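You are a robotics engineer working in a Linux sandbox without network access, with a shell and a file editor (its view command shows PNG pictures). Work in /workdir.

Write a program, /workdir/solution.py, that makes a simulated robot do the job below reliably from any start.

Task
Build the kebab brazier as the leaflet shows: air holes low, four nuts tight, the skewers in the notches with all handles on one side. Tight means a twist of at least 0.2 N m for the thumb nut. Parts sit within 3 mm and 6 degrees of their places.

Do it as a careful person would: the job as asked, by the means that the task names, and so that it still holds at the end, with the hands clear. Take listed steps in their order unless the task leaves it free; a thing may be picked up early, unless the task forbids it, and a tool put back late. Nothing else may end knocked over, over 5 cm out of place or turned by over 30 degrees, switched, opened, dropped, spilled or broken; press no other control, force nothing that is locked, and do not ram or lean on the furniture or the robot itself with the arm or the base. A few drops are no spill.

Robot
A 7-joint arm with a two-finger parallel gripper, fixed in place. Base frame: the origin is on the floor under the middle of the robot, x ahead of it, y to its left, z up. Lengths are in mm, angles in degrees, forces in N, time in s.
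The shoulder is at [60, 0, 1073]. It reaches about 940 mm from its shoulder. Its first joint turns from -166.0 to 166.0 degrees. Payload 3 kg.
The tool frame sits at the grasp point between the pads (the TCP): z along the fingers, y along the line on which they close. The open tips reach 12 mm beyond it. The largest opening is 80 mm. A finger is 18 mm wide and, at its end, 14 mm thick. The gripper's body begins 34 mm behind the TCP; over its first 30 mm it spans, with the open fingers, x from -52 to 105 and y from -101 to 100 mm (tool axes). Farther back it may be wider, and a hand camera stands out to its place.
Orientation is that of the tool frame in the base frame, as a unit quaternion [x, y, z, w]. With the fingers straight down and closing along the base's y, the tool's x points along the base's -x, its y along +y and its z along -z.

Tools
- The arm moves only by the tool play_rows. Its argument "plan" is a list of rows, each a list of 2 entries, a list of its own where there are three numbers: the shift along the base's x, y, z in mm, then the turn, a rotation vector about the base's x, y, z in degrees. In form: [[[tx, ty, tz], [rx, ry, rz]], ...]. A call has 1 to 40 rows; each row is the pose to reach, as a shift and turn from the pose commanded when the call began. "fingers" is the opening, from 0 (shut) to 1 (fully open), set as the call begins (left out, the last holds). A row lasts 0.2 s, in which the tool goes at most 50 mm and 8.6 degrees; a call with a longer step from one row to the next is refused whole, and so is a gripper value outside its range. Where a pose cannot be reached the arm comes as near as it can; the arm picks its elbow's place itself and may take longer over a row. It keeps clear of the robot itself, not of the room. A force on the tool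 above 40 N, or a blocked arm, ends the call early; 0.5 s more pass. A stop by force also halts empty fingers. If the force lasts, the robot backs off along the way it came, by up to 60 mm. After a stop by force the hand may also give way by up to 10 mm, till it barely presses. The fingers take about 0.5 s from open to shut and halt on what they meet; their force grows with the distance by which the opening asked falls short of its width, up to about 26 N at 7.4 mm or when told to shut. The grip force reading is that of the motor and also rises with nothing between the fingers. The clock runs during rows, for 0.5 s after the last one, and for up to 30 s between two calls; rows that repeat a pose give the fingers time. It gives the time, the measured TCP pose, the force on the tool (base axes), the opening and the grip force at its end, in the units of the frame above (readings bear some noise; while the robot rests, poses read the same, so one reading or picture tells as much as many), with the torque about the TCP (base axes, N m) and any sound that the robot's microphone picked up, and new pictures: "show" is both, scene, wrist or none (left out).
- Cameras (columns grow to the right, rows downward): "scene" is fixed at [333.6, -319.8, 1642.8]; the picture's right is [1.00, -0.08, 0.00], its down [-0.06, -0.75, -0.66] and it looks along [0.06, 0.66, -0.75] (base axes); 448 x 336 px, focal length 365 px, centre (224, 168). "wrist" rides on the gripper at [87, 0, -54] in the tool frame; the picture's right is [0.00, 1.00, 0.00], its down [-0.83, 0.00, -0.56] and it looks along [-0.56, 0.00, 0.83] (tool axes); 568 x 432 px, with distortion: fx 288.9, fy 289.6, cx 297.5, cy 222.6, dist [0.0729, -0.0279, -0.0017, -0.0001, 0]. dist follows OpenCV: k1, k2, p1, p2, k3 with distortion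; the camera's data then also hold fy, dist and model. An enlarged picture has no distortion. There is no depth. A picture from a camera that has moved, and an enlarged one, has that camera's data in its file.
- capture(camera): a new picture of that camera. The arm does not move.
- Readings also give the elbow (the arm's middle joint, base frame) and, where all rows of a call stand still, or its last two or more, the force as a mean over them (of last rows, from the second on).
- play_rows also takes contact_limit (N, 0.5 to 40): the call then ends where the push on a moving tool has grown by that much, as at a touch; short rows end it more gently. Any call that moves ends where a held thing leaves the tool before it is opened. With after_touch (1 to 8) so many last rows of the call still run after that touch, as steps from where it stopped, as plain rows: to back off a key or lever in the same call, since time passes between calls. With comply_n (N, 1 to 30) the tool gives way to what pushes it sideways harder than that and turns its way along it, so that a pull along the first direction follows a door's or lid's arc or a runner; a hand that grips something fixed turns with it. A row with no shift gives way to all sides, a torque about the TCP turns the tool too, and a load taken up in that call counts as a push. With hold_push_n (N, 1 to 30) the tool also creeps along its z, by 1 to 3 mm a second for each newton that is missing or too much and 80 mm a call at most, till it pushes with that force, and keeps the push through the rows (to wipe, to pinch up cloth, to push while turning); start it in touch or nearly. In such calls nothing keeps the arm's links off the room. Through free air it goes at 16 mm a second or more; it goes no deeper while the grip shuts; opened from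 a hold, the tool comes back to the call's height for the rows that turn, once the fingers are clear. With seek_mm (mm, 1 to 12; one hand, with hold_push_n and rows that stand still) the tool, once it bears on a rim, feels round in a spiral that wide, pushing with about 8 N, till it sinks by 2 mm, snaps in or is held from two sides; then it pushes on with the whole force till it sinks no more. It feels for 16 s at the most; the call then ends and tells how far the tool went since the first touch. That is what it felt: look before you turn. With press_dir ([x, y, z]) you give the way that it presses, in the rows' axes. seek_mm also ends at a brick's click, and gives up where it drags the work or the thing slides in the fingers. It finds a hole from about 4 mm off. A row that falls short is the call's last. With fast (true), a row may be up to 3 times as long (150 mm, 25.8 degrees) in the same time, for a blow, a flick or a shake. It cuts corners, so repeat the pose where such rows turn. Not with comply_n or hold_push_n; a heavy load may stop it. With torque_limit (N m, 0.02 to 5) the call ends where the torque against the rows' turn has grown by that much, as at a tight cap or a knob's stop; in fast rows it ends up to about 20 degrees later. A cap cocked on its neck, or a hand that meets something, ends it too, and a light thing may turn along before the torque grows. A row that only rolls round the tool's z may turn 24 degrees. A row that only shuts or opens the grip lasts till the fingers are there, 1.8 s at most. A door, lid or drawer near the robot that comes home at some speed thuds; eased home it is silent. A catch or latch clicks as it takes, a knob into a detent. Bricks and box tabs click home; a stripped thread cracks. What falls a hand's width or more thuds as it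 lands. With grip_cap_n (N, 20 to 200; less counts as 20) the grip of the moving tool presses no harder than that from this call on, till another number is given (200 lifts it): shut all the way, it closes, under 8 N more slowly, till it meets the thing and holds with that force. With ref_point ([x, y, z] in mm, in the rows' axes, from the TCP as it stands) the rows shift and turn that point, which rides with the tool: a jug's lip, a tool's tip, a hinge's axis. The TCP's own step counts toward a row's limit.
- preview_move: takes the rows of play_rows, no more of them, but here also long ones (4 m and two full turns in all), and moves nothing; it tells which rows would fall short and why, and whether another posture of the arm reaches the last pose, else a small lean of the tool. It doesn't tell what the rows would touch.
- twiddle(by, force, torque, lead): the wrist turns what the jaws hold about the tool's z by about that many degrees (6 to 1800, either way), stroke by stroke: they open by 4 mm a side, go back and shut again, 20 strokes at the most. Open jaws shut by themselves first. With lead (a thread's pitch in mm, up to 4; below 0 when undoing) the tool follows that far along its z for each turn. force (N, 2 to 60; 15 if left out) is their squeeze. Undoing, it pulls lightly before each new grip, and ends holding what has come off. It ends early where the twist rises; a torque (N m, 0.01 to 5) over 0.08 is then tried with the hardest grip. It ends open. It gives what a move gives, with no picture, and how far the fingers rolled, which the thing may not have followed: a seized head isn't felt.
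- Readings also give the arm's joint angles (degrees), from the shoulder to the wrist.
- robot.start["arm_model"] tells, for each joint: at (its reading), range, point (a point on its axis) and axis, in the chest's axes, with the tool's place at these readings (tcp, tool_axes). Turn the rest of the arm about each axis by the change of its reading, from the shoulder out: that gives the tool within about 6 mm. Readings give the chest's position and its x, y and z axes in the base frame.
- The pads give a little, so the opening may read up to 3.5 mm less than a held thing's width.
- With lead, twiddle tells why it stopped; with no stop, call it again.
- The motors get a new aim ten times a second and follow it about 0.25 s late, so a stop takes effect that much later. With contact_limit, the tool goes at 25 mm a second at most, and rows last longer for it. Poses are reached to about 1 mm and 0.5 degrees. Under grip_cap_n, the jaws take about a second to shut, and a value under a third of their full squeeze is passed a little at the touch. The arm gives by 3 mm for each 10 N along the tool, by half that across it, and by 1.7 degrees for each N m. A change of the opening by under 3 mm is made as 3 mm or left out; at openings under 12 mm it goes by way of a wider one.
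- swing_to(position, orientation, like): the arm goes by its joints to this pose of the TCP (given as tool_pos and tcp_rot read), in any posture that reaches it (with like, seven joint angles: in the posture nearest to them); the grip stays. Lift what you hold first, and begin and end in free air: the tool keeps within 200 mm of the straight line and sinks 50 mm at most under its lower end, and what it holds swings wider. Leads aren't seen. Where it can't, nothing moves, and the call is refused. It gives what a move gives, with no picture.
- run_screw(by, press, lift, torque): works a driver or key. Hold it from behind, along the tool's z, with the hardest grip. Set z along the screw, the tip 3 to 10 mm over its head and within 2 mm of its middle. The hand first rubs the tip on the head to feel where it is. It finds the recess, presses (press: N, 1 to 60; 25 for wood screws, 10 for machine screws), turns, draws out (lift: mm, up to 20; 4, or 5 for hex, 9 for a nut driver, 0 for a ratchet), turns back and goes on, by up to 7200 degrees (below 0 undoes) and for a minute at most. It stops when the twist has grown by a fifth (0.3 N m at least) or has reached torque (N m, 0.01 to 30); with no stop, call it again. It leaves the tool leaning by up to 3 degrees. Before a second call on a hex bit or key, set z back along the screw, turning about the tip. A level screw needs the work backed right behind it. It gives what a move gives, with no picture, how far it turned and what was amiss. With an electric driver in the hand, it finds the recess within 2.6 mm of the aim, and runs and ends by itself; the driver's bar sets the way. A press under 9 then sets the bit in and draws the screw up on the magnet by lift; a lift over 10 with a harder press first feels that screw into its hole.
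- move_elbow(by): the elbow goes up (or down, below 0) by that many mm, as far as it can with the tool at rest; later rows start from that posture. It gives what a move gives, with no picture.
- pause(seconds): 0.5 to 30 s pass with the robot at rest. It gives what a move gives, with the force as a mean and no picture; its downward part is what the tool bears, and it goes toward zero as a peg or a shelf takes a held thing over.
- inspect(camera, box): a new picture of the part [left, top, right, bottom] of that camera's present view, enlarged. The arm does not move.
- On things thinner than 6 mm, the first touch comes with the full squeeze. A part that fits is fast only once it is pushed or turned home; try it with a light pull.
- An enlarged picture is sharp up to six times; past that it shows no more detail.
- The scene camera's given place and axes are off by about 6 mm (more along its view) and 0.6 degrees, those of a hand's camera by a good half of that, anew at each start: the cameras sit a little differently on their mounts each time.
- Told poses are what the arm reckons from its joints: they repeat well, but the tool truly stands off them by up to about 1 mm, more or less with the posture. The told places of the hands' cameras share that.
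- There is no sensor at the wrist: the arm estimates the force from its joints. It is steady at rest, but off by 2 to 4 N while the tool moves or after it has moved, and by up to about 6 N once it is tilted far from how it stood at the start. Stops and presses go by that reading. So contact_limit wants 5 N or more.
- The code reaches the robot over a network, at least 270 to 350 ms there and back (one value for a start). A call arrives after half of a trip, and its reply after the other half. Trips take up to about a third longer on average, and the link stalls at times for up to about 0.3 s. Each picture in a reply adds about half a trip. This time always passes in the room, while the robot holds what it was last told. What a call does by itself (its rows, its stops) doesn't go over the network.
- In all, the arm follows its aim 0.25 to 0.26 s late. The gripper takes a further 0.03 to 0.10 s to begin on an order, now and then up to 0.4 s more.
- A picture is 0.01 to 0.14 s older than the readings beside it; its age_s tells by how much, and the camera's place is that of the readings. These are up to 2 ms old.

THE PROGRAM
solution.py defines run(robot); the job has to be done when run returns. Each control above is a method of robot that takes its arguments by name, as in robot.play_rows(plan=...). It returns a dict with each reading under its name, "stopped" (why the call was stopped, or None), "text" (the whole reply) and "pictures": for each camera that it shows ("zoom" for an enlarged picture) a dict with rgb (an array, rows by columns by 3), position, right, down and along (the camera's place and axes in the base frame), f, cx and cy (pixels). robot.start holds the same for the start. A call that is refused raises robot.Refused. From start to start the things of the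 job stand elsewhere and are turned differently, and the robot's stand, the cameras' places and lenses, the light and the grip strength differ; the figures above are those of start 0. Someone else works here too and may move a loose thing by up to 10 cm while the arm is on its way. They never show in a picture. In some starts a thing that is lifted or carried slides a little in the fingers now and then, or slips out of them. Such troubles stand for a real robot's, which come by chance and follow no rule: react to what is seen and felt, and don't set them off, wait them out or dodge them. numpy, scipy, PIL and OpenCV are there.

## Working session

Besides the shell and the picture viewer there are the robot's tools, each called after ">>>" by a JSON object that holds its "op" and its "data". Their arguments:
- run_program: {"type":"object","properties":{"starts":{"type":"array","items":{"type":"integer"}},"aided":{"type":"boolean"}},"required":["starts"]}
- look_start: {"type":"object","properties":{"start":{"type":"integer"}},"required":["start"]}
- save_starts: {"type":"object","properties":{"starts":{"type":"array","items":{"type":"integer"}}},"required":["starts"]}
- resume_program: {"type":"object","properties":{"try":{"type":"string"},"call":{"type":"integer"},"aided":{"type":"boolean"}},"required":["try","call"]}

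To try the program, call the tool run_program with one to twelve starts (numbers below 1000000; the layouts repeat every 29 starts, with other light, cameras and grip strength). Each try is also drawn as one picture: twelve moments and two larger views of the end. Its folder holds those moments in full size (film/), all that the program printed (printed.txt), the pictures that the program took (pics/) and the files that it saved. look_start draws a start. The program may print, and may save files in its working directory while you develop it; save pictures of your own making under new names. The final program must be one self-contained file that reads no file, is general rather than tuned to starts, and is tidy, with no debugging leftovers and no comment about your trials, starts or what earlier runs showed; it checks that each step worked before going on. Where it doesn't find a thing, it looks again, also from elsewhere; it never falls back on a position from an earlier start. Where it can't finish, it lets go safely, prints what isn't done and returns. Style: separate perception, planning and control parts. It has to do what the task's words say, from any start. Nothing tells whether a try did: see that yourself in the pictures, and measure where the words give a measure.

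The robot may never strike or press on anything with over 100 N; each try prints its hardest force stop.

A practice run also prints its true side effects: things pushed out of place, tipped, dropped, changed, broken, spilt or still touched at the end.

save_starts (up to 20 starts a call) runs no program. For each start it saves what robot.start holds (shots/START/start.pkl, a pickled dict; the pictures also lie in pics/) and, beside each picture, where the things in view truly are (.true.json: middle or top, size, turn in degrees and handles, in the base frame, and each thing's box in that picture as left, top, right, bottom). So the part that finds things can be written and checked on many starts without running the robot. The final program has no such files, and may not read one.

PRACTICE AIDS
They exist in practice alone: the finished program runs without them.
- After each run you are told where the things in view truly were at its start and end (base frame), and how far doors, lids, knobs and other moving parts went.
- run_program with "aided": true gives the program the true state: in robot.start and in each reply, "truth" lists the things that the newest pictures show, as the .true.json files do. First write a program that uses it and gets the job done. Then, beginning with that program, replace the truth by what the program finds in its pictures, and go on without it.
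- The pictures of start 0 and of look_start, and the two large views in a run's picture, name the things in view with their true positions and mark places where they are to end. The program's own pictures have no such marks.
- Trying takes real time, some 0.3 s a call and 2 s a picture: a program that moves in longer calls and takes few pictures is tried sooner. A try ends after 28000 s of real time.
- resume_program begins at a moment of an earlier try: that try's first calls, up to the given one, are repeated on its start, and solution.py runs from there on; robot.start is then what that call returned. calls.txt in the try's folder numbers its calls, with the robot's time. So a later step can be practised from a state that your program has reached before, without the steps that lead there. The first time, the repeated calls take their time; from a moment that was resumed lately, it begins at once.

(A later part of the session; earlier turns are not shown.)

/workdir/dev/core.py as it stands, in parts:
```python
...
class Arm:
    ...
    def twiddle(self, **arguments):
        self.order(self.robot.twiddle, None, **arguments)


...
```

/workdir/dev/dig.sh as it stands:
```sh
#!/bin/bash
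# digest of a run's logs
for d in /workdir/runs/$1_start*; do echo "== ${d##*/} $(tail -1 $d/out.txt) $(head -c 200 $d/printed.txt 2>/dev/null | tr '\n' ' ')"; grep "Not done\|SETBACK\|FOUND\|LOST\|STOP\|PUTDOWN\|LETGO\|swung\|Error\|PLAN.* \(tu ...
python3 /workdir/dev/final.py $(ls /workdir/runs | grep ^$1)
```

>>> {"op": "run_program", "data": {"starts": [156,160,134,149,150,151,154,157,158,132], "aided": true}}

```text
start 156: the program ran to its end; ended at 1825 s after 667 calls; force stops 0; side effects: none; picture: runs/049_start156/film.png
truly, at the start (base frame, mm): corner post middle [409.0, 271.0, 771.0], turned 82.0 degrees; corner post middle [524.0, 171.0, 771.0], turned -107.0 degrees; corner post middle [451.0, 643.0, 771.0], turned 103.0 degrees; corner post middle [678.0, 482.0, 771.0], turned 85.0 degrees; long plate middle [326.0, 748.0, 775.0], turned -24.0 degrees; short plate middle [251.0, 735.0, 775.0], turned -24.0 degrees; notched rail middle [143.0, 533.0, 749.0], turned -47.0 degrees; long plate middle [343.0, 787.0, 775.0], turned -24.0 degrees; short plate middle [368.0, 684.0, 775.0], turned -24.0 degrees; notched rail middle [189.0, 558.0, 749.0], turned -48.0 degrees; coal grate middle [240.0, 615.0, 766.0], turned -45.0 degrees; short skewer middle [698.0, 345.0, 764.0], turned -55.0 degrees; short skewer middle [786.0, 297.0, 764.0], turned 128.0 degrees; short skewer middle [789.0, 85.0, 746.0], turned -58.0 degrees; short skewer middle [774.0, 236.0, 764.0], turned -55.0 degrees; short skewer middle [799.0, 200.0, 764.0], turned -55.0 degrees
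truly, at the end (base frame, mm): corner post middle [564.0, 330.0, 789.0], turned 135.0 degrees; corner post middle [401.0, 494.0, 789.0], turned -45.0 degrees; corner post middle [479.0, 571.0, 789.0], turned 45.0 degrees; corner post middle [641.0, 408.0, 789.0], turned 135.0 degrees; long plate middle [483.0, 411.0, 788.0], turned -45.0 degrees; short plate middle [441.0, 533.0, 788.0], turned -135.0 degrees; notched rail middle [483.0, 412.0, 829.0], turned -45.0 degrees; long plate middle [560.0, 490.0, 788.0], turned -45.0 degrees; short plate middle [604.0, 369.0, 788.0], turned -135.0 degrees; notched rail middle [560.0, 490.0, 829.0], turned -45.0 degrees; coal grate middle [523.0, 451.0, 784.0], turned -45.0 degrees; short skewer middle [558.0, 379.0, 829.0], turned -45.0 degrees; short skewer middle [506.0, 435.0, 829.0], turned -45.0 degrees; short skewer middle [531.0, 407.0, 829.0], turned -45.0 degrees; short skewer middle [450.0, 488.0, 829.0], turned -45.0 degrees; short skewer middle [478.0, 462.0, 829.0], turned -45.0 degrees

start 160: the program ran to its end; ended at 1760 s after 614 calls; force stops 0; side effects: none; picture: runs/049_start160/film.png
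truly, at the start (base frame, mm): corner post middle [666.0, 585.0, 771.0], turned 39.0 degrees; corner post middle [652.0, 539.0, 771.0], turned 25.0 degrees; corner post middle [504.0, 367.0, 771.0], turned 0.0 degrees; corner post middle [495.0, 281.0, 771.0], turned 128.0 degrees; long plate middle [409.0, 735.0, 775.0], turned -22.0 degrees; short plate middle [334.0, 720.0, 775.0], turned -22.0 degrees; notched rail middle [180.0, 546.0, 749.0], turned -37.0 degrees; long plate middle [425.0, 774.0, 775.0], turned -22.0 degrees; short plate middle [452.0, 672.0, 775.0], turned -22.0 degrees; notched rail middle [229.0, 577.0, 749.0], turned -44.0 degrees; coal grate middle [253.0, 663.0, 766.0], turned -44.0 degrees; short skewer middle [678.0, 354.0, 764.0], turned -42.0 degrees; short skewer middle [711.0, 325.0, 764.0], turned -42.0 degrees; short skewer middle [744.0, 296.0, 764.0], turned -42.0 degrees; short skewer middle [777.0, 266.0, 764.0], turned -42.0 degrees; short skewer middle [856.0, 99.0, 746.0], turned -67.0 degrees
truly, at the end (base frame, mm): corner post middle [677.0, 443.0, 789.0], turned 135.0 degrees; corner post middle [437.0, 529.0, 789.0], turned -135.0 degrees; corner post middle [515.0, 607.0, 789.0], turned 135.0 degrees; corner post middle [599.0, 365.0, 789.0], turned 133.0 degrees; long plate middle [518.0, 449.0, 788.0], turned -45.0 degrees; short plate middle [477.0, 568.0, 788.0], turned -135.0 degrees; notched rail middle [518.0, 448.0, 829.0], turned -45.0 degrees; long plate middle [597.0, 526.0, 788.0], turned 135.0 degrees; short plate middle [640.0, 404.0, 788.0], turned 45.0 degrees; notched rail middle [597.0, 525.0, 829.0], turned -45.0 degrees; coal grate middle [557.0, 486.0, 784.0], turned -45.0 degrees; short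 skewer middle [541.0, 471.0, 829.0], turned -45.0 degrees; short skewer middle [567.0, 443.0, 829.0], turned -45.0 degrees; short skewer middle [487.0, 524.0, 829.0], turned -45.0 degrees; short skewer middle [514.0, 498.0, 829.0], turned -45.0 degrees; short skewer middle [595.0, 417.0, 829.0], turned -46.0 degrees

start 134: the program ran to its end; ended at 1733 s after 639 calls; force stops 0; side effects: none; picture: runs/049_start134/film.png
truly, at the start (base frame, mm): corner post middle [475.0, 769.0, 771.0], turned 8.0 degrees; corner post middle [620.0, 626.0, 771.0], turned 62.0 degrees; corner post middle [421.0, 583.0, 771.0], turned -104.0 degrees; corner post middle [505.0, 266.0, 771.0], turned 51.0 degrees; long plate middle [361.0, 746.0, 775.0], turned -45.0 degrees; short plate middle [286.0, 762.0, 775.0], turned -45.0 degrees; notched rail middle [168.0, 545.0, 749.0], turned -46.0 degrees; long plate middle [391.0, 775.0, 775.0], turned -45.0 degrees; short plate middle [376.0, 671.0, 775.0], turned -45.0 degrees; notched rail middle [214.0, 608.0, 749.0], turned -45.0 degrees; coal grate middle [275.0, 648.0, 766.0], turned -44.0 degrees; short skewer middle [706.0, 373.0, 764.0], turned -56.0 degrees; short skewer middle [730.0, 337.0, 764.0], turned -56.0 degrees; short skewer middle [755.0, 300.0, 764.0], turned -56.0 degrees; short skewer middle [780.0, 264.0, 764.0], turned -56.0 degrees; short skewer middle [803.0, 130.0, 746.0], turned -86.0 degrees
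truly, at the end (base frame, mm): corner post middle [512.0, 606.0, 789.0], turned -45.0 degrees; corner post middle [676.0, 445.0, 789.0], turned 135.0 degrees; corner post middle [435.0, 528.0, 789.0], turned -45.0 degrees; corner post middle [598.0, 366.0, 789.0], turned 45.0 degrees; long plate middle [516.0, 448.0, 788.0], turned -45.0 degrees; short plate middle [473.0, 568.0, 788.0], turned 45.0 degrees; notched rail middle [516.0, 447.0, 829.0], turned -45.0 degrees; long plate middle [594.0, 526.0, 788.0], turned -44.0 degrees; short plate middle [638.0, 406.0, 788.0], turned -135.0 degrees; notched rail middle [595.0, 525.0, 829.0], turned -45.0 degrees; coal grate middle [555.0, 486.0, 784.0], turned -44.0 degrees; short skewer middle [565.0, 442.0, 829.0], turned -45.0 degrees; short skewer middle [594.0, 416.0, 829.0], turned -45.0 degrees; short skewer middle [485.0, 522.0, 829.0], turned -44.0 degrees; short skewer middle [512.0, 497.0, 829.0], turned -45.0 degrees; short skewer middle [539.0, 471.0, 829.0], turned -46.0 degrees

start 149: the program ran to its end; ended at 1910 s after 699 calls; force stops 0; side effects: none; picture: runs/049_start149/film.png
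truly, at the start (base frame, mm): corner post middle [493.0, 163.0, 771.0], turned -16.0 degrees; corner post middle [317.0, 389.0, 771.0], turned 57.0 degrees; corner post middle [406.0, 327.0, 771.0], turned 2.0 degrees; corner post middle [545.0, 532.0, 771.0], turned -85.0 degrees; long plate middle [352.0, 668.0, 775.0], turned -60.0 degrees; short plate middle [284.0, 702.0, 775.0], turned -60.0 degrees; notched rail middle [110.0, 457.0, 749.0], turned 134.0 degrees; long plate middle [389.0, 688.0, 775.0], turned -60.0 degrees; short plate middle [348.0, 591.0, 775.0], turned -60.0 degrees; notched rail middle [158.0, 497.0, 749.0], turned -53.0 degrees; coal grate middle [205.0, 578.0, 766.0], turned 136.0 degrees; short skewer middle [682.0, 280.0, 764.0], turned -30.0 degrees; short skewer middle [720.0, 258.0, 764.0], turned -30.0 degrees; short skewer middle [812.0, 58.0, 746.0], turned -47.0 degrees; short skewer middle [733.0, 145.0, 760.0], turned -47.0 degrees; short skewer middle [834.0, 191.0, 764.0], turned -30.0 degrees
truly, at the end (base frame, mm): corner post middle [565.0, 260.0, 789.0], turned -45.0 degrees; corner post middle [402.0, 422.0, 789.0], turned 43.0 degrees; corner post middle [642.0, 338.0, 789.0], turned 45.0 degrees; corner post middle [480.0, 501.0, 789.0], turned -45.0 degrees; long plate middle [483.0, 340.0, 788.0], turned -44.0 degrees; short plate middle [440.0, 461.0, 788.0], turned 45.0 degrees; notched rail middle [483.0, 341.0, 829.0], turned 135.0 degrees; long plate middle [561.0, 419.0, 788.0], turned -45.0 degrees; short plate middle [604.0, 300.0, 788.0], turned -135.0 degrees; notched rail middle [562.0, 419.0, 829.0], turned -45.0 degrees; coal grate middle [522.0, 380.0, 784.0], turned 135.0 degrees; short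 skewer middle [534.0, 337.0, 829.0], turned -45.0 degrees; short skewer middle [452.0, 418.0, 829.0], turned -45.0 degrees; short skewer middle [559.0, 311.0, 829.0], turned -45.0 degrees; short skewer middle [479.0, 391.0, 829.0], turned -45.0 degrees; short skewer middle [506.0, 364.0, 829.0], turned -45.0 degrees

start 150: the program ran to its end; ended at 1621 s after 573 calls; force stops 0; side effects: none; picture: runs/049_start150/film.png
truly, at the start (base frame, mm): corner post middle [319.0, 316.0, 771.0], turned 151.0 degrees; corner post middle [497.0, 580.0, 771.0], turned 99.0 degrees; corner post middle [586.0, 288.0, 771.0], turned 129.0 degrees; corner post middle [592.0, 483.0, 771.0], turned -68.0 degrees; long plate middle [309.0, 712.0, 775.0], turned -59.0 degrees; short plate middle [240.0, 745.0, 775.0], turned -59.0 degrees; notched rail middle [90.0, 496.0, 749.0], turned -44.0 degrees; long plate middle [345.0, 733.0, 775.0], turned -59.0 degrees; short plate middle [306.0, 635.0, 775.0], turned -59.0 degrees; notched rail middle [177.0, 480.0, 749.0], turned -45.0 degrees; coal grate middle [191.0, 629.0, 766.0], turned -46.0 degrees; short skewer middle [664.0, 264.0, 764.0], turned -34.0 degrees; short skewer middle [513.0, 71.0, 746.0], turned -149.0 degrees; short skewer middle [738.0, 259.0, 764.0], turned 130.0 degrees; short skewer middle [773.0, 190.0, 764.0], turned -34.0 degrees; short skewer middle [855.0, 133.0, 746.0], turned 116.0 degrees
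truly, at the end (base frame, mm): corner post middle [529.0, 296.0, 789.0], turned -135.0 degrees; corner post middle [444.0, 536.0, 789.0], turned 135.0 degrees; corner post middle [607.0, 374.0, 789.0], turned 135.0 degrees; corner post middle [366.0, 458.0, 789.0], turned -135.0 degrees; long plate middle [448.0, 377.0, 788.0], turned -45.0 degrees; short plate middle [405.0, 498.0, 788.0], turned 45.0 degrees; notched rail middle [448.0, 377.0, 829.0], turned -45.0 degrees; long plate middle [526.0, 455.0, 788.0], turned -45.0 degrees; short plate middle [569.0, 335.0, 788.0], turned -135.0 degrees; notched rail middle [526.0, 454.0, 829.0], turned -45.0 degrees; coal grate middle [487.0, 416.0, 784.0], turned -45.0 degrees; short skewer middle [471.0, 400.0, 829.0], turned -45.0 degrees; short skewer middle [496.0, 372.0, 829.0], turned -45.0 degrees; short skewer middle [443.0, 425.0, 829.0], turned -45.0 degrees; short skewer middle [417.0, 453.0, 829.0], turned -45.0 degrees; short skewer middle [523.0, 344.0, 829.0], turned -45.0 degrees

start 151: the program ran to its end; ended at 1585 s after 555 calls; force stops 0; side effects: none; picture: runs/049_start151/film.png
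truly, at the start (base frame, mm): corner post middle [582.0, 588.0, 771.0], turned 54.0 degrees; corner post middle [222.0, 389.0, 771.0], turned -36.0 degrees; corner post middle [642.0, 504.0, 771.0], turned -119.0 degrees; corner post middle [672.0, 453.0, 771.0], turned 128.0 degrees; long plate middle [414.0, 648.0, 775.0], turned -45.0 degrees; short plate middle [339.0, 664.0, 775.0], turned -45.0 degrees; notched rail middle [216.0, 449.0, 749.0], turned -45.0 degrees; long plate middle [444.0, 677.0, 775.0], turned -45.0 degrees; short plate middle [429.0, 573.0, 775.0], turned -45.0 degrees; notched rail middle [296.0, 432.0, 749.0], turned -47.0 degrees; coal grate middle [314.0, 550.0, 766.0], turned 130.0 degrees; short skewer middle [723.0, 198.0, 764.0], turned -42.0 degrees; short skewer middle [697.0, 241.0, 746.0], turned -40.0 degrees; short skewer middle [789.0, 140.0, 764.0], turned -42.0 degrees; short skewer middle [821.0, 110.0, 764.0], turned -42.0 degrees; short skewer middle [872.0, 12.0, 746.0], turned 144.0 degrees
truly, at the end (base frame, mm): corner post middle [548.0, 500.0, 789.0], turned -135.0 degrees; corner post middle [470.0, 422.0, 789.0], turned 45.0 degrees; corner post middle [711.0, 338.0, 789.0], turned -44.0 degrees; corner post middle [633.0, 260.0, 789.0], turned -135.0 degrees; long plate middle [551.0, 342.0, 788.0], turned -45.0 degrees; short plate middle [509.0, 462.0, 788.0], turned -135.0 degrees; notched rail middle [553.0, 340.0, 829.0], turned -45.0 degrees; long plate middle [629.0, 420.0, 788.0], turned -45.0 degrees; short plate middle [673.0, 299.0, 788.0], turned -135.0 degrees; notched rail middle [630.0, 419.0, 829.0], turned -45.0 degrees; coal grate middle [590.0, 381.0, 784.0], turned 136.0 degrees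; short skewer middle [520.0, 417.0, 829.0], turned -45.0 degrees; short skewer middle [575.0, 364.0, 829.0], turned -44.0 degrees; short skewer middle [547.0, 390.0, 829.0], turned -45.0 degrees; short skewer middle [602.0, 337.0, 829.0], turned -45.0 degrees; short skewer middle [627.0, 309.0, 829.0], turned -44.0 degrees

start 154: the program ran to its end; ended at 1624 s after 559 calls; force stops 0; side effects: none; picture: runs/049_start154/film.png
truly, at the start (base frame, mm): corner post middle [453.0, 311.0, 771.0], turned 141.0 degrees; corner post middle [604.0, 196.0, 771.0], turned -16.0 degrees; corner post middle [194.0, 417.0, 771.0], turned 29.0 degrees; corner post middle [454.0, 238.0, 771.0], turned 54.0 degrees; long plate middle [419.0, 681.0, 775.0], turned -37.0 degrees; short plate middle [342.0, 686.0, 775.0], turned -37.0 degrees; notched rail middle [220.0, 454.0, 749.0], turned -46.0 degrees; long plate middle [444.0, 715.0, 775.0], turned -37.0 degrees; short plate middle [445.0, 609.0, 775.0], turned -37.0 degrees; notched rail middle [243.0, 527.0, 749.0], turned -38.0 degrees; coal grate middle [321.0, 583.0, 766.0], turned -47.0 degrees; short skewer middle [739.0, 236.0, 764.0], turned -44.0 degrees; short skewer middle [770.0, 206.0, 764.0], turned -44.0 degrees; short skewer middle [802.0, 175.0, 764.0], turned -44.0 degrees; short skewer middle [834.0, 144.0, 764.0], turned -44.0 degrees; short skewer middle [909.0, 83.0, 746.0], turned 139.0 degrees
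truly, at the end (base frame, mm): corner post middle [550.0, 501.0, 789.0], turned -135.0 degrees; corner post middle [712.0, 338.0, 789.0], turned 45.0 degrees; corner post middle [472.0, 424.0, 789.0], turned -136.0 degrees; corner post middle [633.0, 260.0, 789.0], turned 135.0 degrees; long plate middle [552.0, 341.0, 788.0], turned -45.0 degrees; short plate middle [512.0, 462.0, 788.0], turned -135.0 degrees; notched rail middle [553.0, 342.0, 829.0], turned -46.0 degrees; long plate middle [630.0, 419.0, 788.0], turned -45.0 degrees; short plate middle [673.0, 300.0, 788.0], turned -135.0 degrees; notched rail middle [631.0, 420.0, 829.0], turned -45.0 degrees; coal grate middle [591.0, 380.0, 784.0], turned -45.0 degrees; short skewer middle [603.0, 337.0, 829.0], turned -45.0 degrees; short skewer middle [522.0, 419.0, 829.0], turned -45.0 degrees; short skewer middle [549.0, 392.0, 829.0], turned -45.0 degrees; short skewer middle [577.0, 365.0, 829.0], turned -45.0 degrees; short skewer middle [627.0, 308.0, 829.0], turned -45.0 degrees

start 157: the program ran to its end; ended at 1842 s after 681 calls; force stops 0; side effects: none; picture: runs/049_start157/film.png
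truly, at the start (base frame, mm): corner post middle [449.0, 347.0, 771.0], turned -144.0 degrees; corner post middle [598.0, 647.0, 771.0], turned -10.0 degrees; corner post middle [481.0, 388.0, 771.0], turned 21.0 degrees; corner post middle [355.0, 519.0, 771.0], turned 173.0 degrees; long plate middle [396.0, 726.0, 775.0], turned -55.0 degrees; short plate middle [326.0, 755.0, 775.0], turned -55.0 degrees; notched rail middle [182.0, 549.0, 749.0], turned -40.0 degrees; long plate middle [431.0, 750.0, 775.0], turned -55.0 degrees; short plate middle [398.0, 650.0, 775.0], turned -55.0 degrees; notched rail middle [217.0, 592.0, 749.0], turned -45.0 degrees; coal grate middle [265.0, 656.0, 766.0], turned -41.0 degrees; short skewer middle [728.0, 389.0, 764.0], turned -58.0 degrees; short skewer middle [752.0, 352.0, 764.0], turned -58.0 degrees; short skewer middle [775.0, 314.0, 764.0], turned -58.0 degrees; short skewer middle [838.0, 157.0, 746.0], turned 62.0 degrees; short skewer middle [626.0, 141.0, 746.0], turned 41.0 degrees
truly, at the end (base frame, mm): corner post middle [600.0, 366.0, 789.0], turned -45.0 degrees; corner post middle [514.0, 607.0, 789.0], turned -45.0 degrees; corner post middle [677.0, 444.0, 789.0], turned -45.0 degrees; corner post middle [436.0, 529.0, 789.0], turned -45.0 degrees; long plate middle [519.0, 447.0, 788.0], turned -45.0 degrees; short plate middle [476.0, 568.0, 788.0], turned -135.0 degrees; notched rail middle [518.0, 447.0, 829.0], turned -45.0 degrees; long plate middle [596.0, 526.0, 788.0], turned -45.0 degrees; short plate middle [639.0, 405.0, 788.0], turned -135.0 degrees; notched rail middle [595.0, 526.0, 829.0], turned -45.0 degrees; coal grate middle [557.0, 486.0, 784.0], turned -45.0 degrees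; short skewer middle [541.0, 470.0, 829.0], turned -44.0 degrees; short skewer middle [594.0, 417.0, 829.0], turned -45.0 degrees; short skewer middle [486.0, 523.0, 829.0], turned -45.0 degrees; short skewer middle [566.0, 442.0, 829.0], turned -45.0 degrees; short skewer middle [513.0, 496.0, 829.0], turned -44.0 degrees

start 158: the program ran to its end; ended at 1641 s after 558 calls; force stops 0; side effects: none; picture: runs/049_start158/film.png
truly, at the start (base frame, mm): corner post middle [347.0, 425.0, 771.0], turned -71.0 degrees; corner post middle [522.0, 368.0, 771.0], turned 55.0 degrees; corner post middle [410.0, 486.0, 771.0], turned -42.0 degrees; corner post middle [356.0, 521.0, 771.0], turned 4.0 degrees; long plate middle [409.0, 716.0, 775.0], turned -45.0 degrees; short plate middle [334.0, 732.0, 775.0], turned -45.0 degrees; notched rail middle [139.0, 574.0, 749.0], turned -44.0 degrees; long plate middle [439.0, 745.0, 775.0], turned -45.0 degrees; short plate middle [424.0, 641.0, 775.0], turned -45.0 degrees; notched rail middle [186.0, 630.0, 749.0], turned -48.0 degrees; coal grate middle [280.0, 650.0, 766.0], turned -44.0 degrees; short skewer middle [701.0, 362.0, 764.0], turned -47.0 degrees; short skewer middle [891.0, 146.0, 746.0], turned -50.0 degrees; short skewer middle [761.0, 298.0, 764.0], turned -47.0 degrees; short skewer middle [791.0, 266.0, 764.0], turned -47.0 degrees; short skewer middle [828.0, 156.0, 746.0], turned 134.0 degrees
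truly, at the end (base frame, mm): corner post middle [436.0, 529.0, 789.0], turned -135.0 degrees; corner post middle [676.0, 442.0, 789.0], turned 45.0 degrees; corner post middle [598.0, 365.0, 789.0], turned 45.0 degrees; corner post middle [514.0, 607.0, 789.0], turned -45.0 degrees; long plate middle [517.0, 447.0, 788.0], turned -46.0 degrees; short plate middle [476.0, 569.0, 788.0], turned 44.0 degrees; notched rail middle [517.0, 448.0, 829.0], turned -45.0 degrees; long plate middle [595.0, 524.0, 788.0], turned -45.0 degrees; short plate middle [637.0, 404.0, 788.0], turned -135.0 degrees; notched rail middle [595.0, 525.0, 829.0], turned -45.0 degrees; coal grate middle [557.0, 486.0, 784.0], turned -46.0 degrees; short skewer middle [567.0, 443.0, 829.0], turned -46.0 degrees; short skewer middle [541.0, 470.0, 829.0], turned -45.0 degrees; short skewer middle [487.0, 524.0, 829.0], turned -45.0 degrees; short skewer middle [512.0, 497.0, 829.0], turned -45.0 degrees; short skewer middle [592.0, 414.0, 829.0], turned -46.0 degrees

start 132: the program ran to its end; ended at 1596 s after 570 calls; force stops 0; side effects: none; picture: runs/049_start132/film.png
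truly, at the start (base frame, mm): corner post middle [404.0, 297.0, 771.0], turned 173.0 degrees; corner post middle [488.0, 159.0, 771.0], turned -101.0 degrees; corner post middle [401.0, 229.0, 771.0], turned 47.0 degrees; corner post middle [613.0, 455.0, 771.0], turned -12.0 degrees; long plate middle [314.0, 709.0, 775.0], turned -36.0 degrees; short plate middle [237.0, 712.0, 775.0], turned -36.0 degrees; notched rail middle [102.0, 484.0, 749.0], turned -50.0 degrees; long plate middle [338.0, 743.0, 775.0], turned -36.0 degrees; short plate middle [341.0, 637.0, 775.0], turned -36.0 degrees; notched rail middle [167.0, 516.0, 749.0], turned -52.0 degrees; coal grate middle [215.0, 608.0, 766.0], turned -50.0 degrees; short skewer middle [630.0, 268.0, 764.0], turned -47.0 degrees; short skewer middle [660.0, 236.0, 764.0], turned -47.0 degrees; short skewer middle [690.0, 204.0, 764.0], turned -47.0 degrees; short skewer middle [722.0, 128.0, 768.0], turned -52.0 degrees; short skewer middle [814.0, 51.0, 746.0], turned -70.0 degrees
truly, at the end (base frame, mm): corner post middle [606.0, 373.0, 789.0], turned 135.0 degrees; corner post middle [528.0, 295.0, 789.0], turned 45.0 degrees; corner post middle [366.0, 458.0, 789.0], turned 135.0 degrees; corner post middle [443.0, 536.0, 789.0], turned -45.0 degrees; long plate middle [447.0, 376.0, 788.0], turned -45.0 degrees; short plate middle [405.0, 497.0, 788.0], turned 45.0 degrees; notched rail middle [448.0, 377.0, 829.0], turned -45.0 degrees; long plate middle [525.0, 455.0, 788.0], turned -45.0 degrees; short plate middle [568.0, 334.0, 788.0], turned -135.0 degrees; notched rail middle [525.0, 455.0, 829.0], turned -45.0 degrees; coal grate middle [486.0, 416.0, 784.0], turned -45.0 degrees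; short skewer middle [496.0, 373.0, 829.0], turned -45.0 degrees; short skewer middle [416.0, 452.0, 829.0], turned -45.0 degrees; short skewer middle [443.0, 426.0, 829.0], turned -45.0 degrees; short skewer middle [470.0, 400.0, 829.0], turned -45.0 degrees; short skewer middle [524.0, 346.0, 829.0], turned -45.0 degrees
```

```bash
cd /workdir && dev/dig.sh 049 2>&1 | cut -c1-160; cat dev/final.py
```

```text
== 049_start132 1595 END cpu 77 
 101 SETBACK #48 the post slipped out [array([ 62., 117.,  53.])]
 125   FOUND post [ 62. 118.  31.] tilt 0 None ERR [-0.5 -0.4  0.4] yaw -0.5 tilt 0/0
 432 SETBACK #221 the short plate slipped out [array([-385.,   33.,   57.])]
 456   FOUND short plate [-385.   30.   35.] tilt 6 rack ERR [-1.  -0.3  0.2] yaw 0.4 tilt 6/7
== 049_start134 1732 END cpu 95 
 158 PLAN #75 tow long plate [-322.   44.    5.] -> [-322.   34.    5.] w3 x0 p-13 r0>p-13 r0 t0 cost 30 open 18.0 16.0
 844 SETBACK #378 a nut does not catch on its thread []
 861 SETBACK #387 the nut slipped out [array([-111.,   56.,  129.])]
 883   FOUND nut [-114.   55.   99.] tilt 0 base 
== 049_start149 1909 END cpu 127 
 442 SETBACK #231 the grate is not where it was [array([-364.,  -85.,   26.])]
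 466   FOUND grate [-412.  -43.   26.] tilt 0 None ERR [-0.5 -0.8 -0.9] yaw -0.0 tilt 0/0
 548 SETBACK #276 the rail slipped out [array([-323., -127.,   50.])]
 571   FOUND rail [-333. -159.    9.] tilt 0 None ERR [ 0.6 -0.5 -0.4] yaw -0.1 tilt 0/0
1368 SETBACK #487 the nut slipped out [array([-145., -138.,   38.])]
1395   FOUND nut [-128. -155.   13.] tilt 180 None 
1395 PLAN #502 turn nut [-128. -155.   26.] -> [ 491. -198.   20.] w26 x0 p45 r0>p-27 r0 t108 cost 65 open 46.0 39.0
1458   FOUND nut [ 492. -201.   12.] tilt 73 None 
== 049_start150 1620 END cpu 77 
== 049_start151 1585 END cpu 75 
== 049_start154 1623 END cpu 71 
1598   FOUND skewer [ 76. -24.  89.] tilt 0 base ERR [1.1 1.4 0.1] yaw -0.2 tilt 0/0
== 049_start156 1824 END cpu 89 
 227 PLAN #119 tow long plate [-348.   71.    5.] -> [-340.   52.    5.] w3 x0 p0 r2>p0 r2 t2 cost 15 open 23.0 16.0
 593 SETBACK #314 the nut is not where it was [array([ 176., -146.,   13.])]
 615   FOUND nut [158. -93.  13.] tilt 0 None 
== 049_start157 1842 END cpu 116 
 139 SETBACK #68 the post slipped out [array([  22., -174.,   54.])]
 160   FOUND post [  22. -174.   31.] tilt 0 None ERR [-0.5 -0.   0. ] yaw -0.3 tilt 0/0
 160   FOUND nut [  33. -235.   13.] tilt 0 None 
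 160   FOUND nut [ 110. -224.   13.] tilt 0 None 
 475 SETBACK #241 the short plate slipped out [array([-353.,   25.,   77.])]
 498   FOUND short plate [-346.   24.   35.] tilt 0 rack ERR [ 0.6 -0.7  0. ] yaw -0.3 tilt 0/0
 599 SETBACK #308 the rail slipped out [array([-265., -131.,   68.])]
 622   FOUND rail [-291. -150.    9.] tilt 0 None ERR [0.3 0.4 0. ] yaw 0.4 tilt 0/0
 699 SETBACK #362 the rail slipped out [array([-264., -185.,   60.])]
 722   FOUND rail [-290. -204.    9.] tilt 0 None ERR [ 0.4 -0.4  0. ] yaw -0.1 tilt 0/0
1758 SETBACK #635 the skewer slipped out [array([ 328., -130.,   44.])]
1780   FOUND skewer [ 351. -121.    6.] tilt 2 None ERR [-0.9 -0.1  0. ] yaw -0.9 tilt 2/25
== 049_start158 1640 END cpu 68 
 562 SETBACK #299 the fingers did not close on the nut [array([  28., -170.,   13.])]
 587   FOUND nut [  72. -241.   13.] tilt 0 None 
== 049_start160 1759 END cpu 103 
 243 PLAN #121 tow long plate [-280.   70.    5.] -> [-264.   33.    5.] w3 x0 p0 r4>p0 r4 t4 cost 34 open 23.0 16.0
 289   FOUND grate [-339. -102.   26.] tilt 0 None ERR [-0.1 -0.1 -1. ] yaw -0.1 tilt 0/0
1671   FOUND skewer [ 38. -13.  90.] tilt 0 None ERR [ 0.8 -0.4  0.8] yaw 0.4 tilt 0/0
049 132 lo 0.7 0.8 | sh 0.6 1.1 | gr -0.2,0.5 | ra 1.3 0.8 | sk -0.7,1.2 0.9,0.4 0.4,1.2 -0.2,1.9 0.2,2.0
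049 134 lo 1.1 0.8 | sh 1.1 1.2 | gr -0.0,-0.4 | ra 0.7 1.2 | sk 0.0,-0.6 0.9,1.2 0.9,0.1 -0.3,1.3 -0.8,1.7
049 149 lo 1.4 0.5 | sh 1.1 1.1 | gr -0.0,-0.4 | ra 0.7 1.0 | sk 0.9,1.7 -0.4,1.1 -1.1,0.9 -0.2,1.1 -0.0,1.0
049 150 lo 0.3 0.7 | sh 0.9 1.0 | gr 0.4,0.4 | ra 0.3 1.2 | sk 0.3,1.7 -0.2,-0.5 0.8,-0.3 0.6,1.2 0.7,-1.3
049 151 lo 1.2 1.1 | sh 0.9 1.0 | gr -1.1,0.4 | ra 1.6 0.7 | sk -0.1,0.5 0.3,1.7 0.1,0.4 0.5,1.6 -0.0,-0.6
049 154 lo 1.3 1.0 | sh 1.2 1.2 | gr 0.0,-1.1 | ra 0.4 0.6 | sk 1.0,1.3 -0.2,1.3 -0.0,1.5 0.8,2.4 0.5,-2.0
049 156 lo 1.2 0.5 | sh 1.1 1.7 | gr 1.1,1.4 | ra 0.8 0.5 | sk 0.8,-0.6 0.4,2.1 -0.1,0.1 -0.7,-0.2 -0.5,1.3
049 157 lo 1.2 0.7 | sh 0.8 0.9 | gr 0.5,-0.2 | ra 0.5 0.8 | sk 0.5,1.2 -0.6,1.1 0.1,-0.1 -0.0,-1.0 0.3,-0.1
049 158 lo 0.2 0.4 | sh 1.6 0.3 | gr 0.5,0.9 | ra 0.9 0.6 | sk 0.2,1.8 0.7,2.3 0.3,1.7 -0.9,0.6 0.4,-0.8
049 160 lo 1.8 1.7 | sh 1.1 2.2 | gr -0.0,0.0 | ra 0.9 1.1 | sk -0.6,2.1 -0.4,0.9 -0.3,1.0 -0.8,1.9 -0.2,2.5
import sys,os; sys.path.insert(0,'/workdir/dev')
from rec import *
for run in sys.argv[1:]:
    if not os.path.exists(f'/workdir/runs/{run}/rec.pkl'): continue
    R=Rec(run); T={}
    for n in list(R.shots)[-4:]:
        for t in R.shots[n]['truth'] or []: T[t['name'],tuple(np.round(np.array(t['centre'])/6))]=t
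    T=list(T.values()); ev=[e for e in R.events if e.get('scene')]
    if not ev or not T: continue
    B=ev[-1]['scene'][0][1]; P=np.array([t['centre'] for t in T if t['name']=='corner post' and abs(t['centre'][2]-789)<2])
    if len(P)<3: print(run,'posts',len(P)); continue
    for _ in range(3):
        l=transform(inverse(B),P)[:,:2]; s=np.sign(l)*(115,55); d=l-s
        B=B@level_pose(*d.mean(0),0,np.degrees((s[:,0]*d[:,1]-s[:,1]*d[:,0]).sum()/(s**2).sum()))
    out=[]
    for kind in (LONG_PLATE,SHORT_PLATE,GRATE,RAIL,SKEWER):
        E=[]
        for t in T:
            if t['name']==NAMES[kind.name]:
                c=transform(inverse(B),t['centre']); E.append(min((c-transform(s,kind.middle) for s in SEATS[kind]),key=np.linalg.norm))
        out.append(kind.name[:2]+' '+' '.join('%.1f,%.1f'%tuple(e[:2]) if kind in(SKEWER,GRATE) else '%.1f'%np.linalg.norm(e) for e in E))
    print(run[:3],run[9:],' | '.join(out))
```

```bash
cd /workdir && for d in runs/049_*; do echo $d $(grep -c "twiddle.*torque" $d/out.txt) $(grep "twiddle" $d/out.txt | awk -F'z ' '{print $2}' | grep -i "torque" | cut -c1-6 | tr '\n' ' '); done; grep -n "" runs/049_start134/out.txt | awk '$2>=690 && $2<=1060' | cut -c1-220; echo; awk '$1>=1570' runs/049_start160/out.txt | cut -c1-200
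```

```text
runs/049_start132 8 115.5 113.7 113.9 112.3
runs/049_start134 11 112.6 117.5 117.7 116.5
runs/049_start149 12 113.5 113.0 114.5 113.0
runs/049_start150 11 113.4 113.8 113.1 113.3
runs/049_start151 12 112.8 113.4 112.1 112.9
runs/049_start154 11 113.5 113.5 112.7 112.0
runs/049_start156 11 113.5 113.7 114.1 114.0
runs/049_start157 12 113.1 113.1 112.9 112.9
runs/049_start158 12 112.1 114.5 114.0 112.8
runs/049_start160 11 114.0 113.8 113.8 114.1
161: 690   base #359 80/123 [ 0.5  0.5 -0.2]
162: 693   held #361 112/112 [-0.1  0.1  0.4  0.  -0.2  0. ] 
163: 697   lower 6 gap 12.1 F [ 1.1 -0.7  0. ] o 25.1 stopped in row 4: the force on
164: 702   STOP play_rows stopped in row 3: it sank and bears again, or is held from two sides; the commanded pose is now the measured one [515.8 605.5 859.6]
165: 702   feel [0.0, -0.1, -0.1]  it sank and bears again, or is held from two sides; 
166: 706   inspect 
167: 706   see #367 nut 47/55 [-0.4  0.1  0.   0. ] 
168: 706 PLAN #367 tighten nut [-114.   55.   93.] -> [-114.   55.   93.] w26 x0 p0 r0>p0 r0 t0 cost 0 open 39.0 39.0
169: 709   see #370 nut 43/51 [-0.2  0.   0.   0. ] 
170: 711   see #372 nut 45/51 [0.1 0.1 0.  0. ] 
171: 774   twiddle {'by': 1800, 'lead': 1, 'torque': 0.3} rolled 1100.0 z 120.0 None
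172: 843   twiddle {'by': 1800, 'lead': 1, 'torque': 0.3} rolled 1070.0 z 120.0 None
173: 844 SETBACK #378 a nut does not catch on its thread []
174: 844 PLAN #378 seat nut [-114.   56.   93.] -> [-115.   55.   86.] w26 x0 p0 r0>p0 r0 t0 cost 8 open 46.0 39.0
175: 851   see #381 nut 22/50 [2.8 0.7 0.  0. ] 
176: 853   see #383 nut 25/49 [ 0.  -0.3  0.   0. ] 
177: 859   grasped 24.3
178: 861   STOP play_rows stopped in row 4: the held thing left the tool; the commanded pose is now the measured one [518.  604.1 882.4]
179: 861 SETBACK #387 the nut slipped out [array([-111.,   56.,  129.])]
180: 883 REVIEW #401 nut
181: 883   base #401 328/592 [-0.9 -0.6  0.3]
182: 883   seek nut 94/121
183: 883   chk nut 63/148 [-5.6  0.4  0.   0. ] 
184: 883   chk nut 12/32 [ 2.2 -5.5  0.   0. ] 
185: 883   chk nut 86/109 [0.6 0.2 0.  0. ] 
186: 883   chk nut 22/105 [ 3.7 -3.2  0.   0. ] 
187: 883   chk nut 13/31 [0.7 4.7 0.  0. ] 
188: 883   chk nut 86/111 [ 0. -0.  0.  0.] 
189: 883   FOUND nut [-114.   55.   99.] tilt 0 base 
190: 883 PLAN #401 tighten nut [-114.   55.   86.] -> [-114.   55.   86.] w26 x0 p0 r0>p0 r0 t0 cost 0 open 39.0 39.0
191: 892   see #404 nut 35/37 [-0.1  0.2  0.   0. ] 
192: 894   see #406 nut 36/39 [0.1 0.1 0.  0. ] 
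193: 910   twiddle {'by': 1800, 'lead': 1, 'torque': 0.3} rolled 11.0 z 112.6 the twist at the wrist rose to the torque asked for
194: 912   inspect 
195: 912   see #411 nut 33/40 [1.  0.1 0.  0. ] 
196: 912 PLAN #411 seat nut [ 236. -152.    0.] -> [-115.  -55.   86.] w26 x0 p0 r0>p0 r0 t0 cost 0 open 46.0 39.0
197: 917   see #414 nut 31/36 [ 0.7 -1.2  0.   0. ] 
198: 920   see #416 nut 52/52 [ 1.  -0.7  0.   0. ] 
199: 926   grasped 25.1
200: 935   base #424 75/149 [ 0.4 -1.4 -0.6]
201: 938   held #426 108/110 [-0.6  0.1  1.   0.1 -0.   0. ] 
202: 942   lower 6 gap 6.3 F [ 4.6 -0.4  3.1] o 25.1 stopped in row 5: the force on
203: 946   inspect 
204: 946   see #431 nut 49/55 [ 0.2 -0.1  0.   0. ] 
205: 946 PLAN #431 tighten nut [-114.  -54.   92.] -> [-114.  -54.   92.] w26 x0 p0 r0>p0 r0 t0 cost 0 open 39.0 39.0
206: 949   see #434 nut 46/52 [0.3 0.1 0.  0. ] 
207: 950   see #436 nut 46/51 [-0.2  0.   0.   0. ] 

1576   base #506 163/244 [ 0.9 -0.5 -0.5]
1583   lower 6 gap 0.2 F [ 0.7 -0.4  0.6] o 15.2 stopped in row 7: the force on
1586   inspect ERR [ 26.7 -26.9  -0.5] yaw 0.2 tilt 0/0
1586   see #512 skewer 126/142 [ 0.9 -0.8  0.  -0.2] ERR [ 0.9 -0.8 -0.5] yaw -0.0 tilt 0/0
1586 PLAN #512 seat skewer [179.  -9.  24.] -> [  0. -24.  89.] w16 x-90 p-6 r0>p-6 r0 t0 cost 11 open 26.0 25.0
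1590   see #515 skewer 113/123 [-1.  -0.5  0.  -0. ] ERR [ 0.2 -0.4 -0. ] yaw 0.4 tilt 0/0
1593   see #517 skewer 109/135 [-0.2 -0.1  0.   0. ] ERR [ 0.1 -0.6 -0. ] yaw 0.5 tilt 0/0
1599   grasped 15.0
1607   base #525 183/265 [ 0.8 -0.3 -0.4]
1614   lower 6 gap -0.3 F [ 1.8 -0.2  2.7] o 15.0 
1618   inspect ERR [ 26.7 -27.7  -0.5] yaw 0.2 tilt 0/0
1618   see #531 skewer 101/119 [ 0.9 -0.3  0.  -0.3] ERR [ 0.5 -0.2 -0.5] yaw -0.1 tilt 0/0
1618 PLAN #531 seat skewer [223.  -6.  24.] -> [ 38. -24.  89.] w16 x-90 p-6 r0>p-6 r0 t0 cost 10 open 36.0 25.0
1622   see #534 skewer 115/123 [-1.  -0.2  0.  -0. ] ERR [-0.  -0.5 -0. ] yaw 0.5 tilt 0/0
1626   see #536 skewer 106/135 [-0.2 -0.4  0.  -0. ] ERR [ 0.1 -0.9 -0. ] yaw 0.4 tilt 0/0
1632   grasped 15.0
1639   base #544 167/230 [ 1.1 -0.3 -0.3]
1645   lower 6 gap -0.8 F [2.2 0.3 2.5] o 15.0 
1648   inspect ERR [ -4.4  -4.5 -32.5] yaw -3.8 tilt 0/20
1648   see #550 skewer 86/108 [ 9.3 -1.1  0.  -0.8] ERR [ 0.9 -0.6 -0.5] yaw 0.3 tilt 0/0
1671 REVIEW #563 skewer
1671   base #563 504/826 [ 0.8 -1.3 -0.5]
1671   chk skewer 400/522 [1.3 0.4 0.  0.4] ERR [ 0.3  0.2 -0.5] yaw 0.1 tilt 0/0
1671   chk skewer 427/534 [2.  0.3 0.  0.3] ERR [ 0.6 -0.4 -0.5] yaw 0.1 tilt 0/0
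1671   chk skewer 436/557 [2.3 0.3 0.  0.2] ERR [ 0.6 -0.2 -0.5] yaw -0.1 tilt 0/0
1671   seek skewer 505/569
1671   chk skewer 457/559 [ 9.  -0.7  0.  -0.7] ERR [ 0.5 -0.6 -0.5] yaw 0.4 tilt 0/0
1671   chk skewer 457/557 [10.7 -0.1  0.  -0.3] ERR [ 0.5 -0.6 -0.5] yaw 0.4 tilt 0/0
1671   chk skewer 128/562 [4.8 1.  0.  0.7] ERR [ 22.3 -30.9  -0.5] yaw 1.4 tilt 0/0
1671   chk skewer 499/561 [-0.  0.  0.  0.] ERR [ 0.8 -0.4  0.8] yaw 0.4 tilt 0/0
1671   FOUND skewer [ 38. -13.  90.] tilt 0 None ERR [ 0.8 -0.4  0.8] yaw 0.4 tilt 0/0
1671 PLAN #563 seat skewer [ 38. -13.  90.] -> [ 38. -24.  89.] w16 x-70 p0 r0>p0 r0 t0 cost 4 open 26.0 25.0
1680   see #566 skewer 136/147 [-0.7 -0.3 -0.  -0.1] ERR [ 0.4 -1.   0.8] yaw 0.3 tilt 0/0
1681   see #568 skewer 128/146 [-0.   0.3  0.   0. ] ERR [ 0.2 -0.9  0.8] yaw 0.3 tilt 0/0
1687   grasped 15.2
1693   base #576 131/177 [ 0.2  0.6 -0. ]
1699   lower 6 gap 0.8 F [1.6 0.5 1.5] o 15.2 stopped in row 7: the force on
1702   inspect ERR [ 25.9 -29.   -0.5] yaw -0.3 tilt 0/0
1702   see #582 skewer 132/145 [0.9 0.  0.  0.1] ERR [ 0.5 -0.4 -0.5] yaw -0.2 tilt 0/0
1702 PLAN #582 seat skewer [485. -59.   6.] -> [ 76. -24.  89.] w16 x-70 p-4 r0>p-6 r0 t0 cost 5 open 36.0 25.0
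1707   see #585 skewer 107/129 [-0.7 -0.7  0.  -0.2] ERR [ 0.1 -0.7 -0.5] yaw -0.2 tilt 2/15
1710   see #587 skewer 144/155 [-0.5 -0.4 -0.   0. ] ERR [-0.2 -1.3 -0.5] yaw -0.1 tilt 2/15
1716   grasped 15.0
1726   base #595 118/151 [0.1 0.9 0.1]
1732   lower 6 gap -0.0 F [0.  0.4 0.7] o 15.0 stopped in row 7: the force on
1736   inspect ERR [ 27.4 -27.4  -0.5] yaw -0.2 tilt 0/0
1736   see #601 skewer 113/133 [ 1.3  0.8  0.  -0.8] ERR [-0.3  0.1 -0.5] yaw 0.0 tilt 0/0
1759   base #614 545/936 [-0.4 -0.1 -0. ]
1759   see #614 nut 74/103 [0.  0.2 0.  0. ] 
1759   see #614 nut 71/96 [-0.2 -0.1  0.   0. ] 
1759   see #614 nut 72/96 [-0.  -0.1  0.   0. ] 
1759   see #614 nut 84/113 [ 0.3 -0.3  0.   0. ] 
1759   see #614 skewer 434/538 [1.5 0.2 0.  0.4] ERR [ 0.2  0.3 -0.5] yaw 0.1 tilt 0/0
1759   see #614 skewer 485/564 [2.1 0.  0.  0.4] ERR [ 0.5 -0.4 -0.5] yaw 0.0 tilt 0/0
1759   see #614 skewer 451/565 [2.5 0.1 0.  0.3] ERR [ 0.5 -0.  -0.5] yaw -0.0 tilt 0/0
1759   see #614 skewer 489/565 [ 1.3 -0.2  0.   0.2] ERR [ 0.6 -0.1 -0.5] yaw -0.2 tilt 0/0
1759   see #614 skewer 447/546 [ 1.6  0.5  0.  -0.8] ERR [-0.2  0.2 -0.5] yaw -0.0 tilt 0/0
1759 END cpu 103
```

View /workdir/runs/049_start134/film.png

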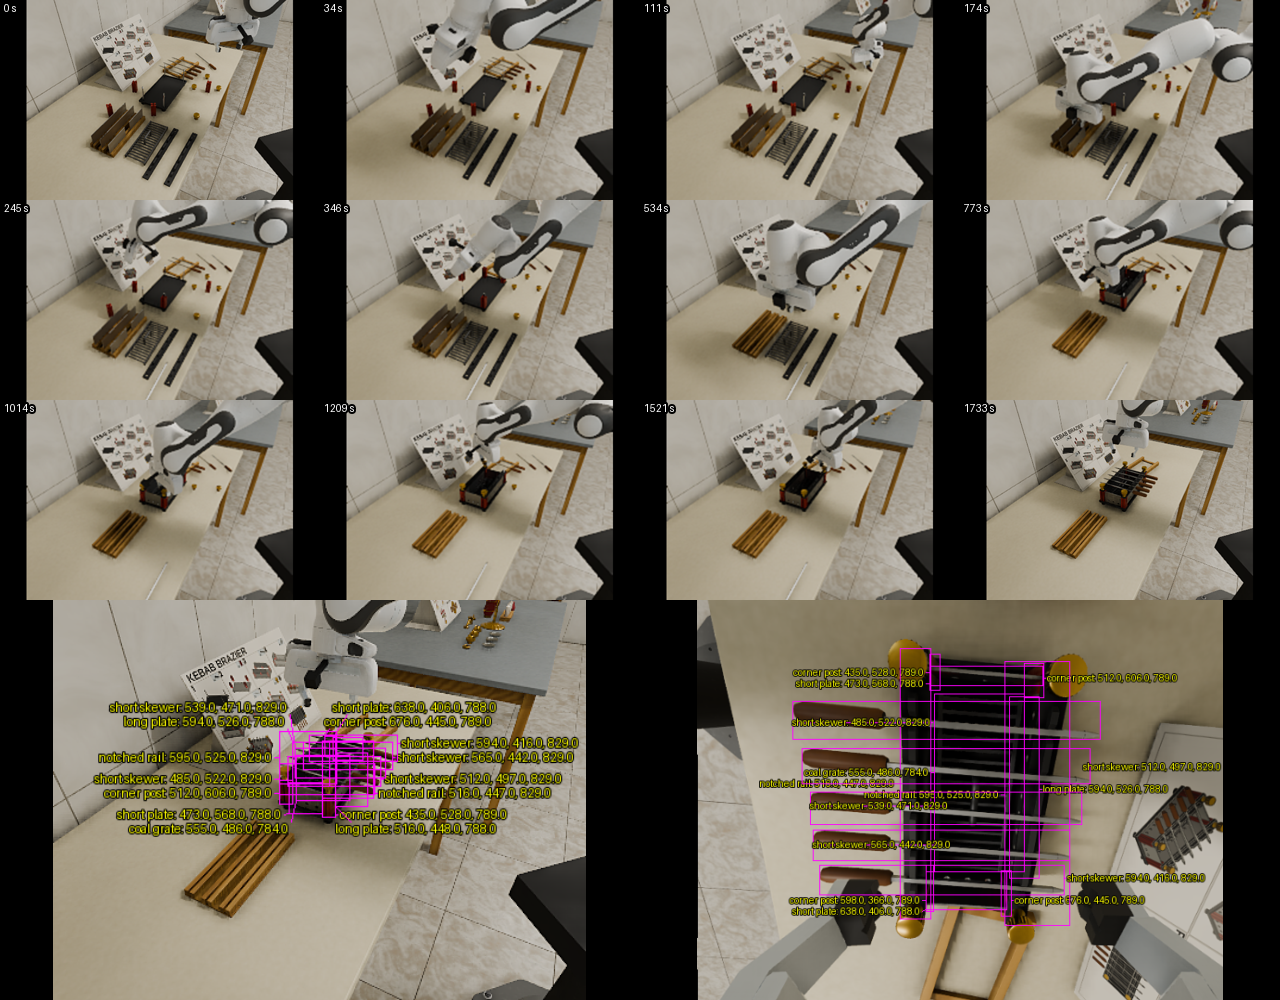

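```bash
cd /workdir && grep -l "does not catch\|does not come tight" runs/*/out.txt; grep "twiddle" runs/049_start134/out.txt | cut -c1-150; grep "twiddle" runs/049_start132/out.txt | cut -c1-150; grep -h "twiddle" runs/04[129]_*/out.txt | awk '{for(i=1;i<=NF;i++) if($i=="z") z=$(i+1); print int(z), ($0 ~ /None$/ ? "none":"stop")}' | sort | uniq -c
```

```text
runs/037_start33/out.txt
runs/049_start134/out.txt
 774   twiddle {'by': 1800, 'lead': 1, 'torque': 0.3} rolled 1100.0 z 120.0 None
 843   twiddle {'by': 1800, 'lead': 1, 'torque': 0.3} rolled 1070.0 z 120.0 None
 910   twiddle {'by': 1800, 'lead': 1, 'torque': 0.3} rolled 11.0 z 112.6 the twist at the wrist rose to the torque asked for
1014   twiddle {'by': 1800, 'lead': 1, 'torque': 0.3} rolled 1110.0 z 118.4 None
1084   twiddle {'by': 1800, 'lead': 1, 'torque': 0.3} rolled 1080.0 z 117.2 None
1104   twiddle {'by': 1800, 'lead': 1, 'torque': 0.3} rolled 2.0 z 117.5 the twist at the wrist rose to the torque asked for
1209   twiddle {'by': 1800, 'lead': 1, 'torque': 0.3} rolled 1110.0 z 119.3 None
1293   twiddle {'by': 1800, 'lead': 1, 'torque': 0.3} rolled 1032.0 z 117.7 the twist at the wrist rose to the torque asked for
1433   twiddle {'by': 1800, 'lead': 1, 'torque': 0.3} rolled 1130.0 z 118.6 None
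1521   twiddle {'by': 1800, 'lead': 1, 'torque': 0.3} rolled 1087.0 z 116.7 None
1540   twiddle {'by': 1800, 'lead': 1, 'torque': 0.3} rolled 2.0 z 116.5 the twist at the wrist rose to the torque asked for
 754   twiddle {'by': 1800, 'lead': 1, 'torque': 0.3} rolled 1110.0 z 116.7 None
 838   twiddle {'by': 1800, 'lead': 1, 'torque': 0.3} rolled 1032.0 z 115.5 the twist at the wrist rose to the torque asked for
 947   twiddle {'by': 1800, 'lead': 1, 'torque': 0.3} rolled 1130.0 z 116.8 None
1022   twiddle {'by': 1800, 'lead': 1, 'torque': 0.3} rolled 1040.0 z 113.7 the twist at the wrist rose to the torque asked for
1128   twiddle {'by': 1800, 'lead': 1, 'torque': 0.3} rolled 1140.0 z 116.2 None
1207   twiddle {'by': 1800, 'lead': 1, 'torque': 0.3} rolled 1031.0 z 113.9 the twist at the wrist rose to the torque asked for
1315   twiddle {'by': 1800, 'lead': 1, 'torque': 0.3} rolled 1120.0 z 115.5 None
1400   twiddle {'by': 1800, 'lead': 1, 'torque': 0.3} rolled 1031.0 z 112.3 the twist at the wrist rose to the torque asked for
      1 110 none
      5 111 none
      4 111 stop
     11 112 none
     22 112 stop
     32 113 none
     40 113 stop
     27 114 none
     21 114 stop
     46 115 none
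     10 115 stop
     44 116 none
      1 116 stop
     10 117 none
      2 117 stop
      3 118 none
      2 119 none
      2 120 none
```

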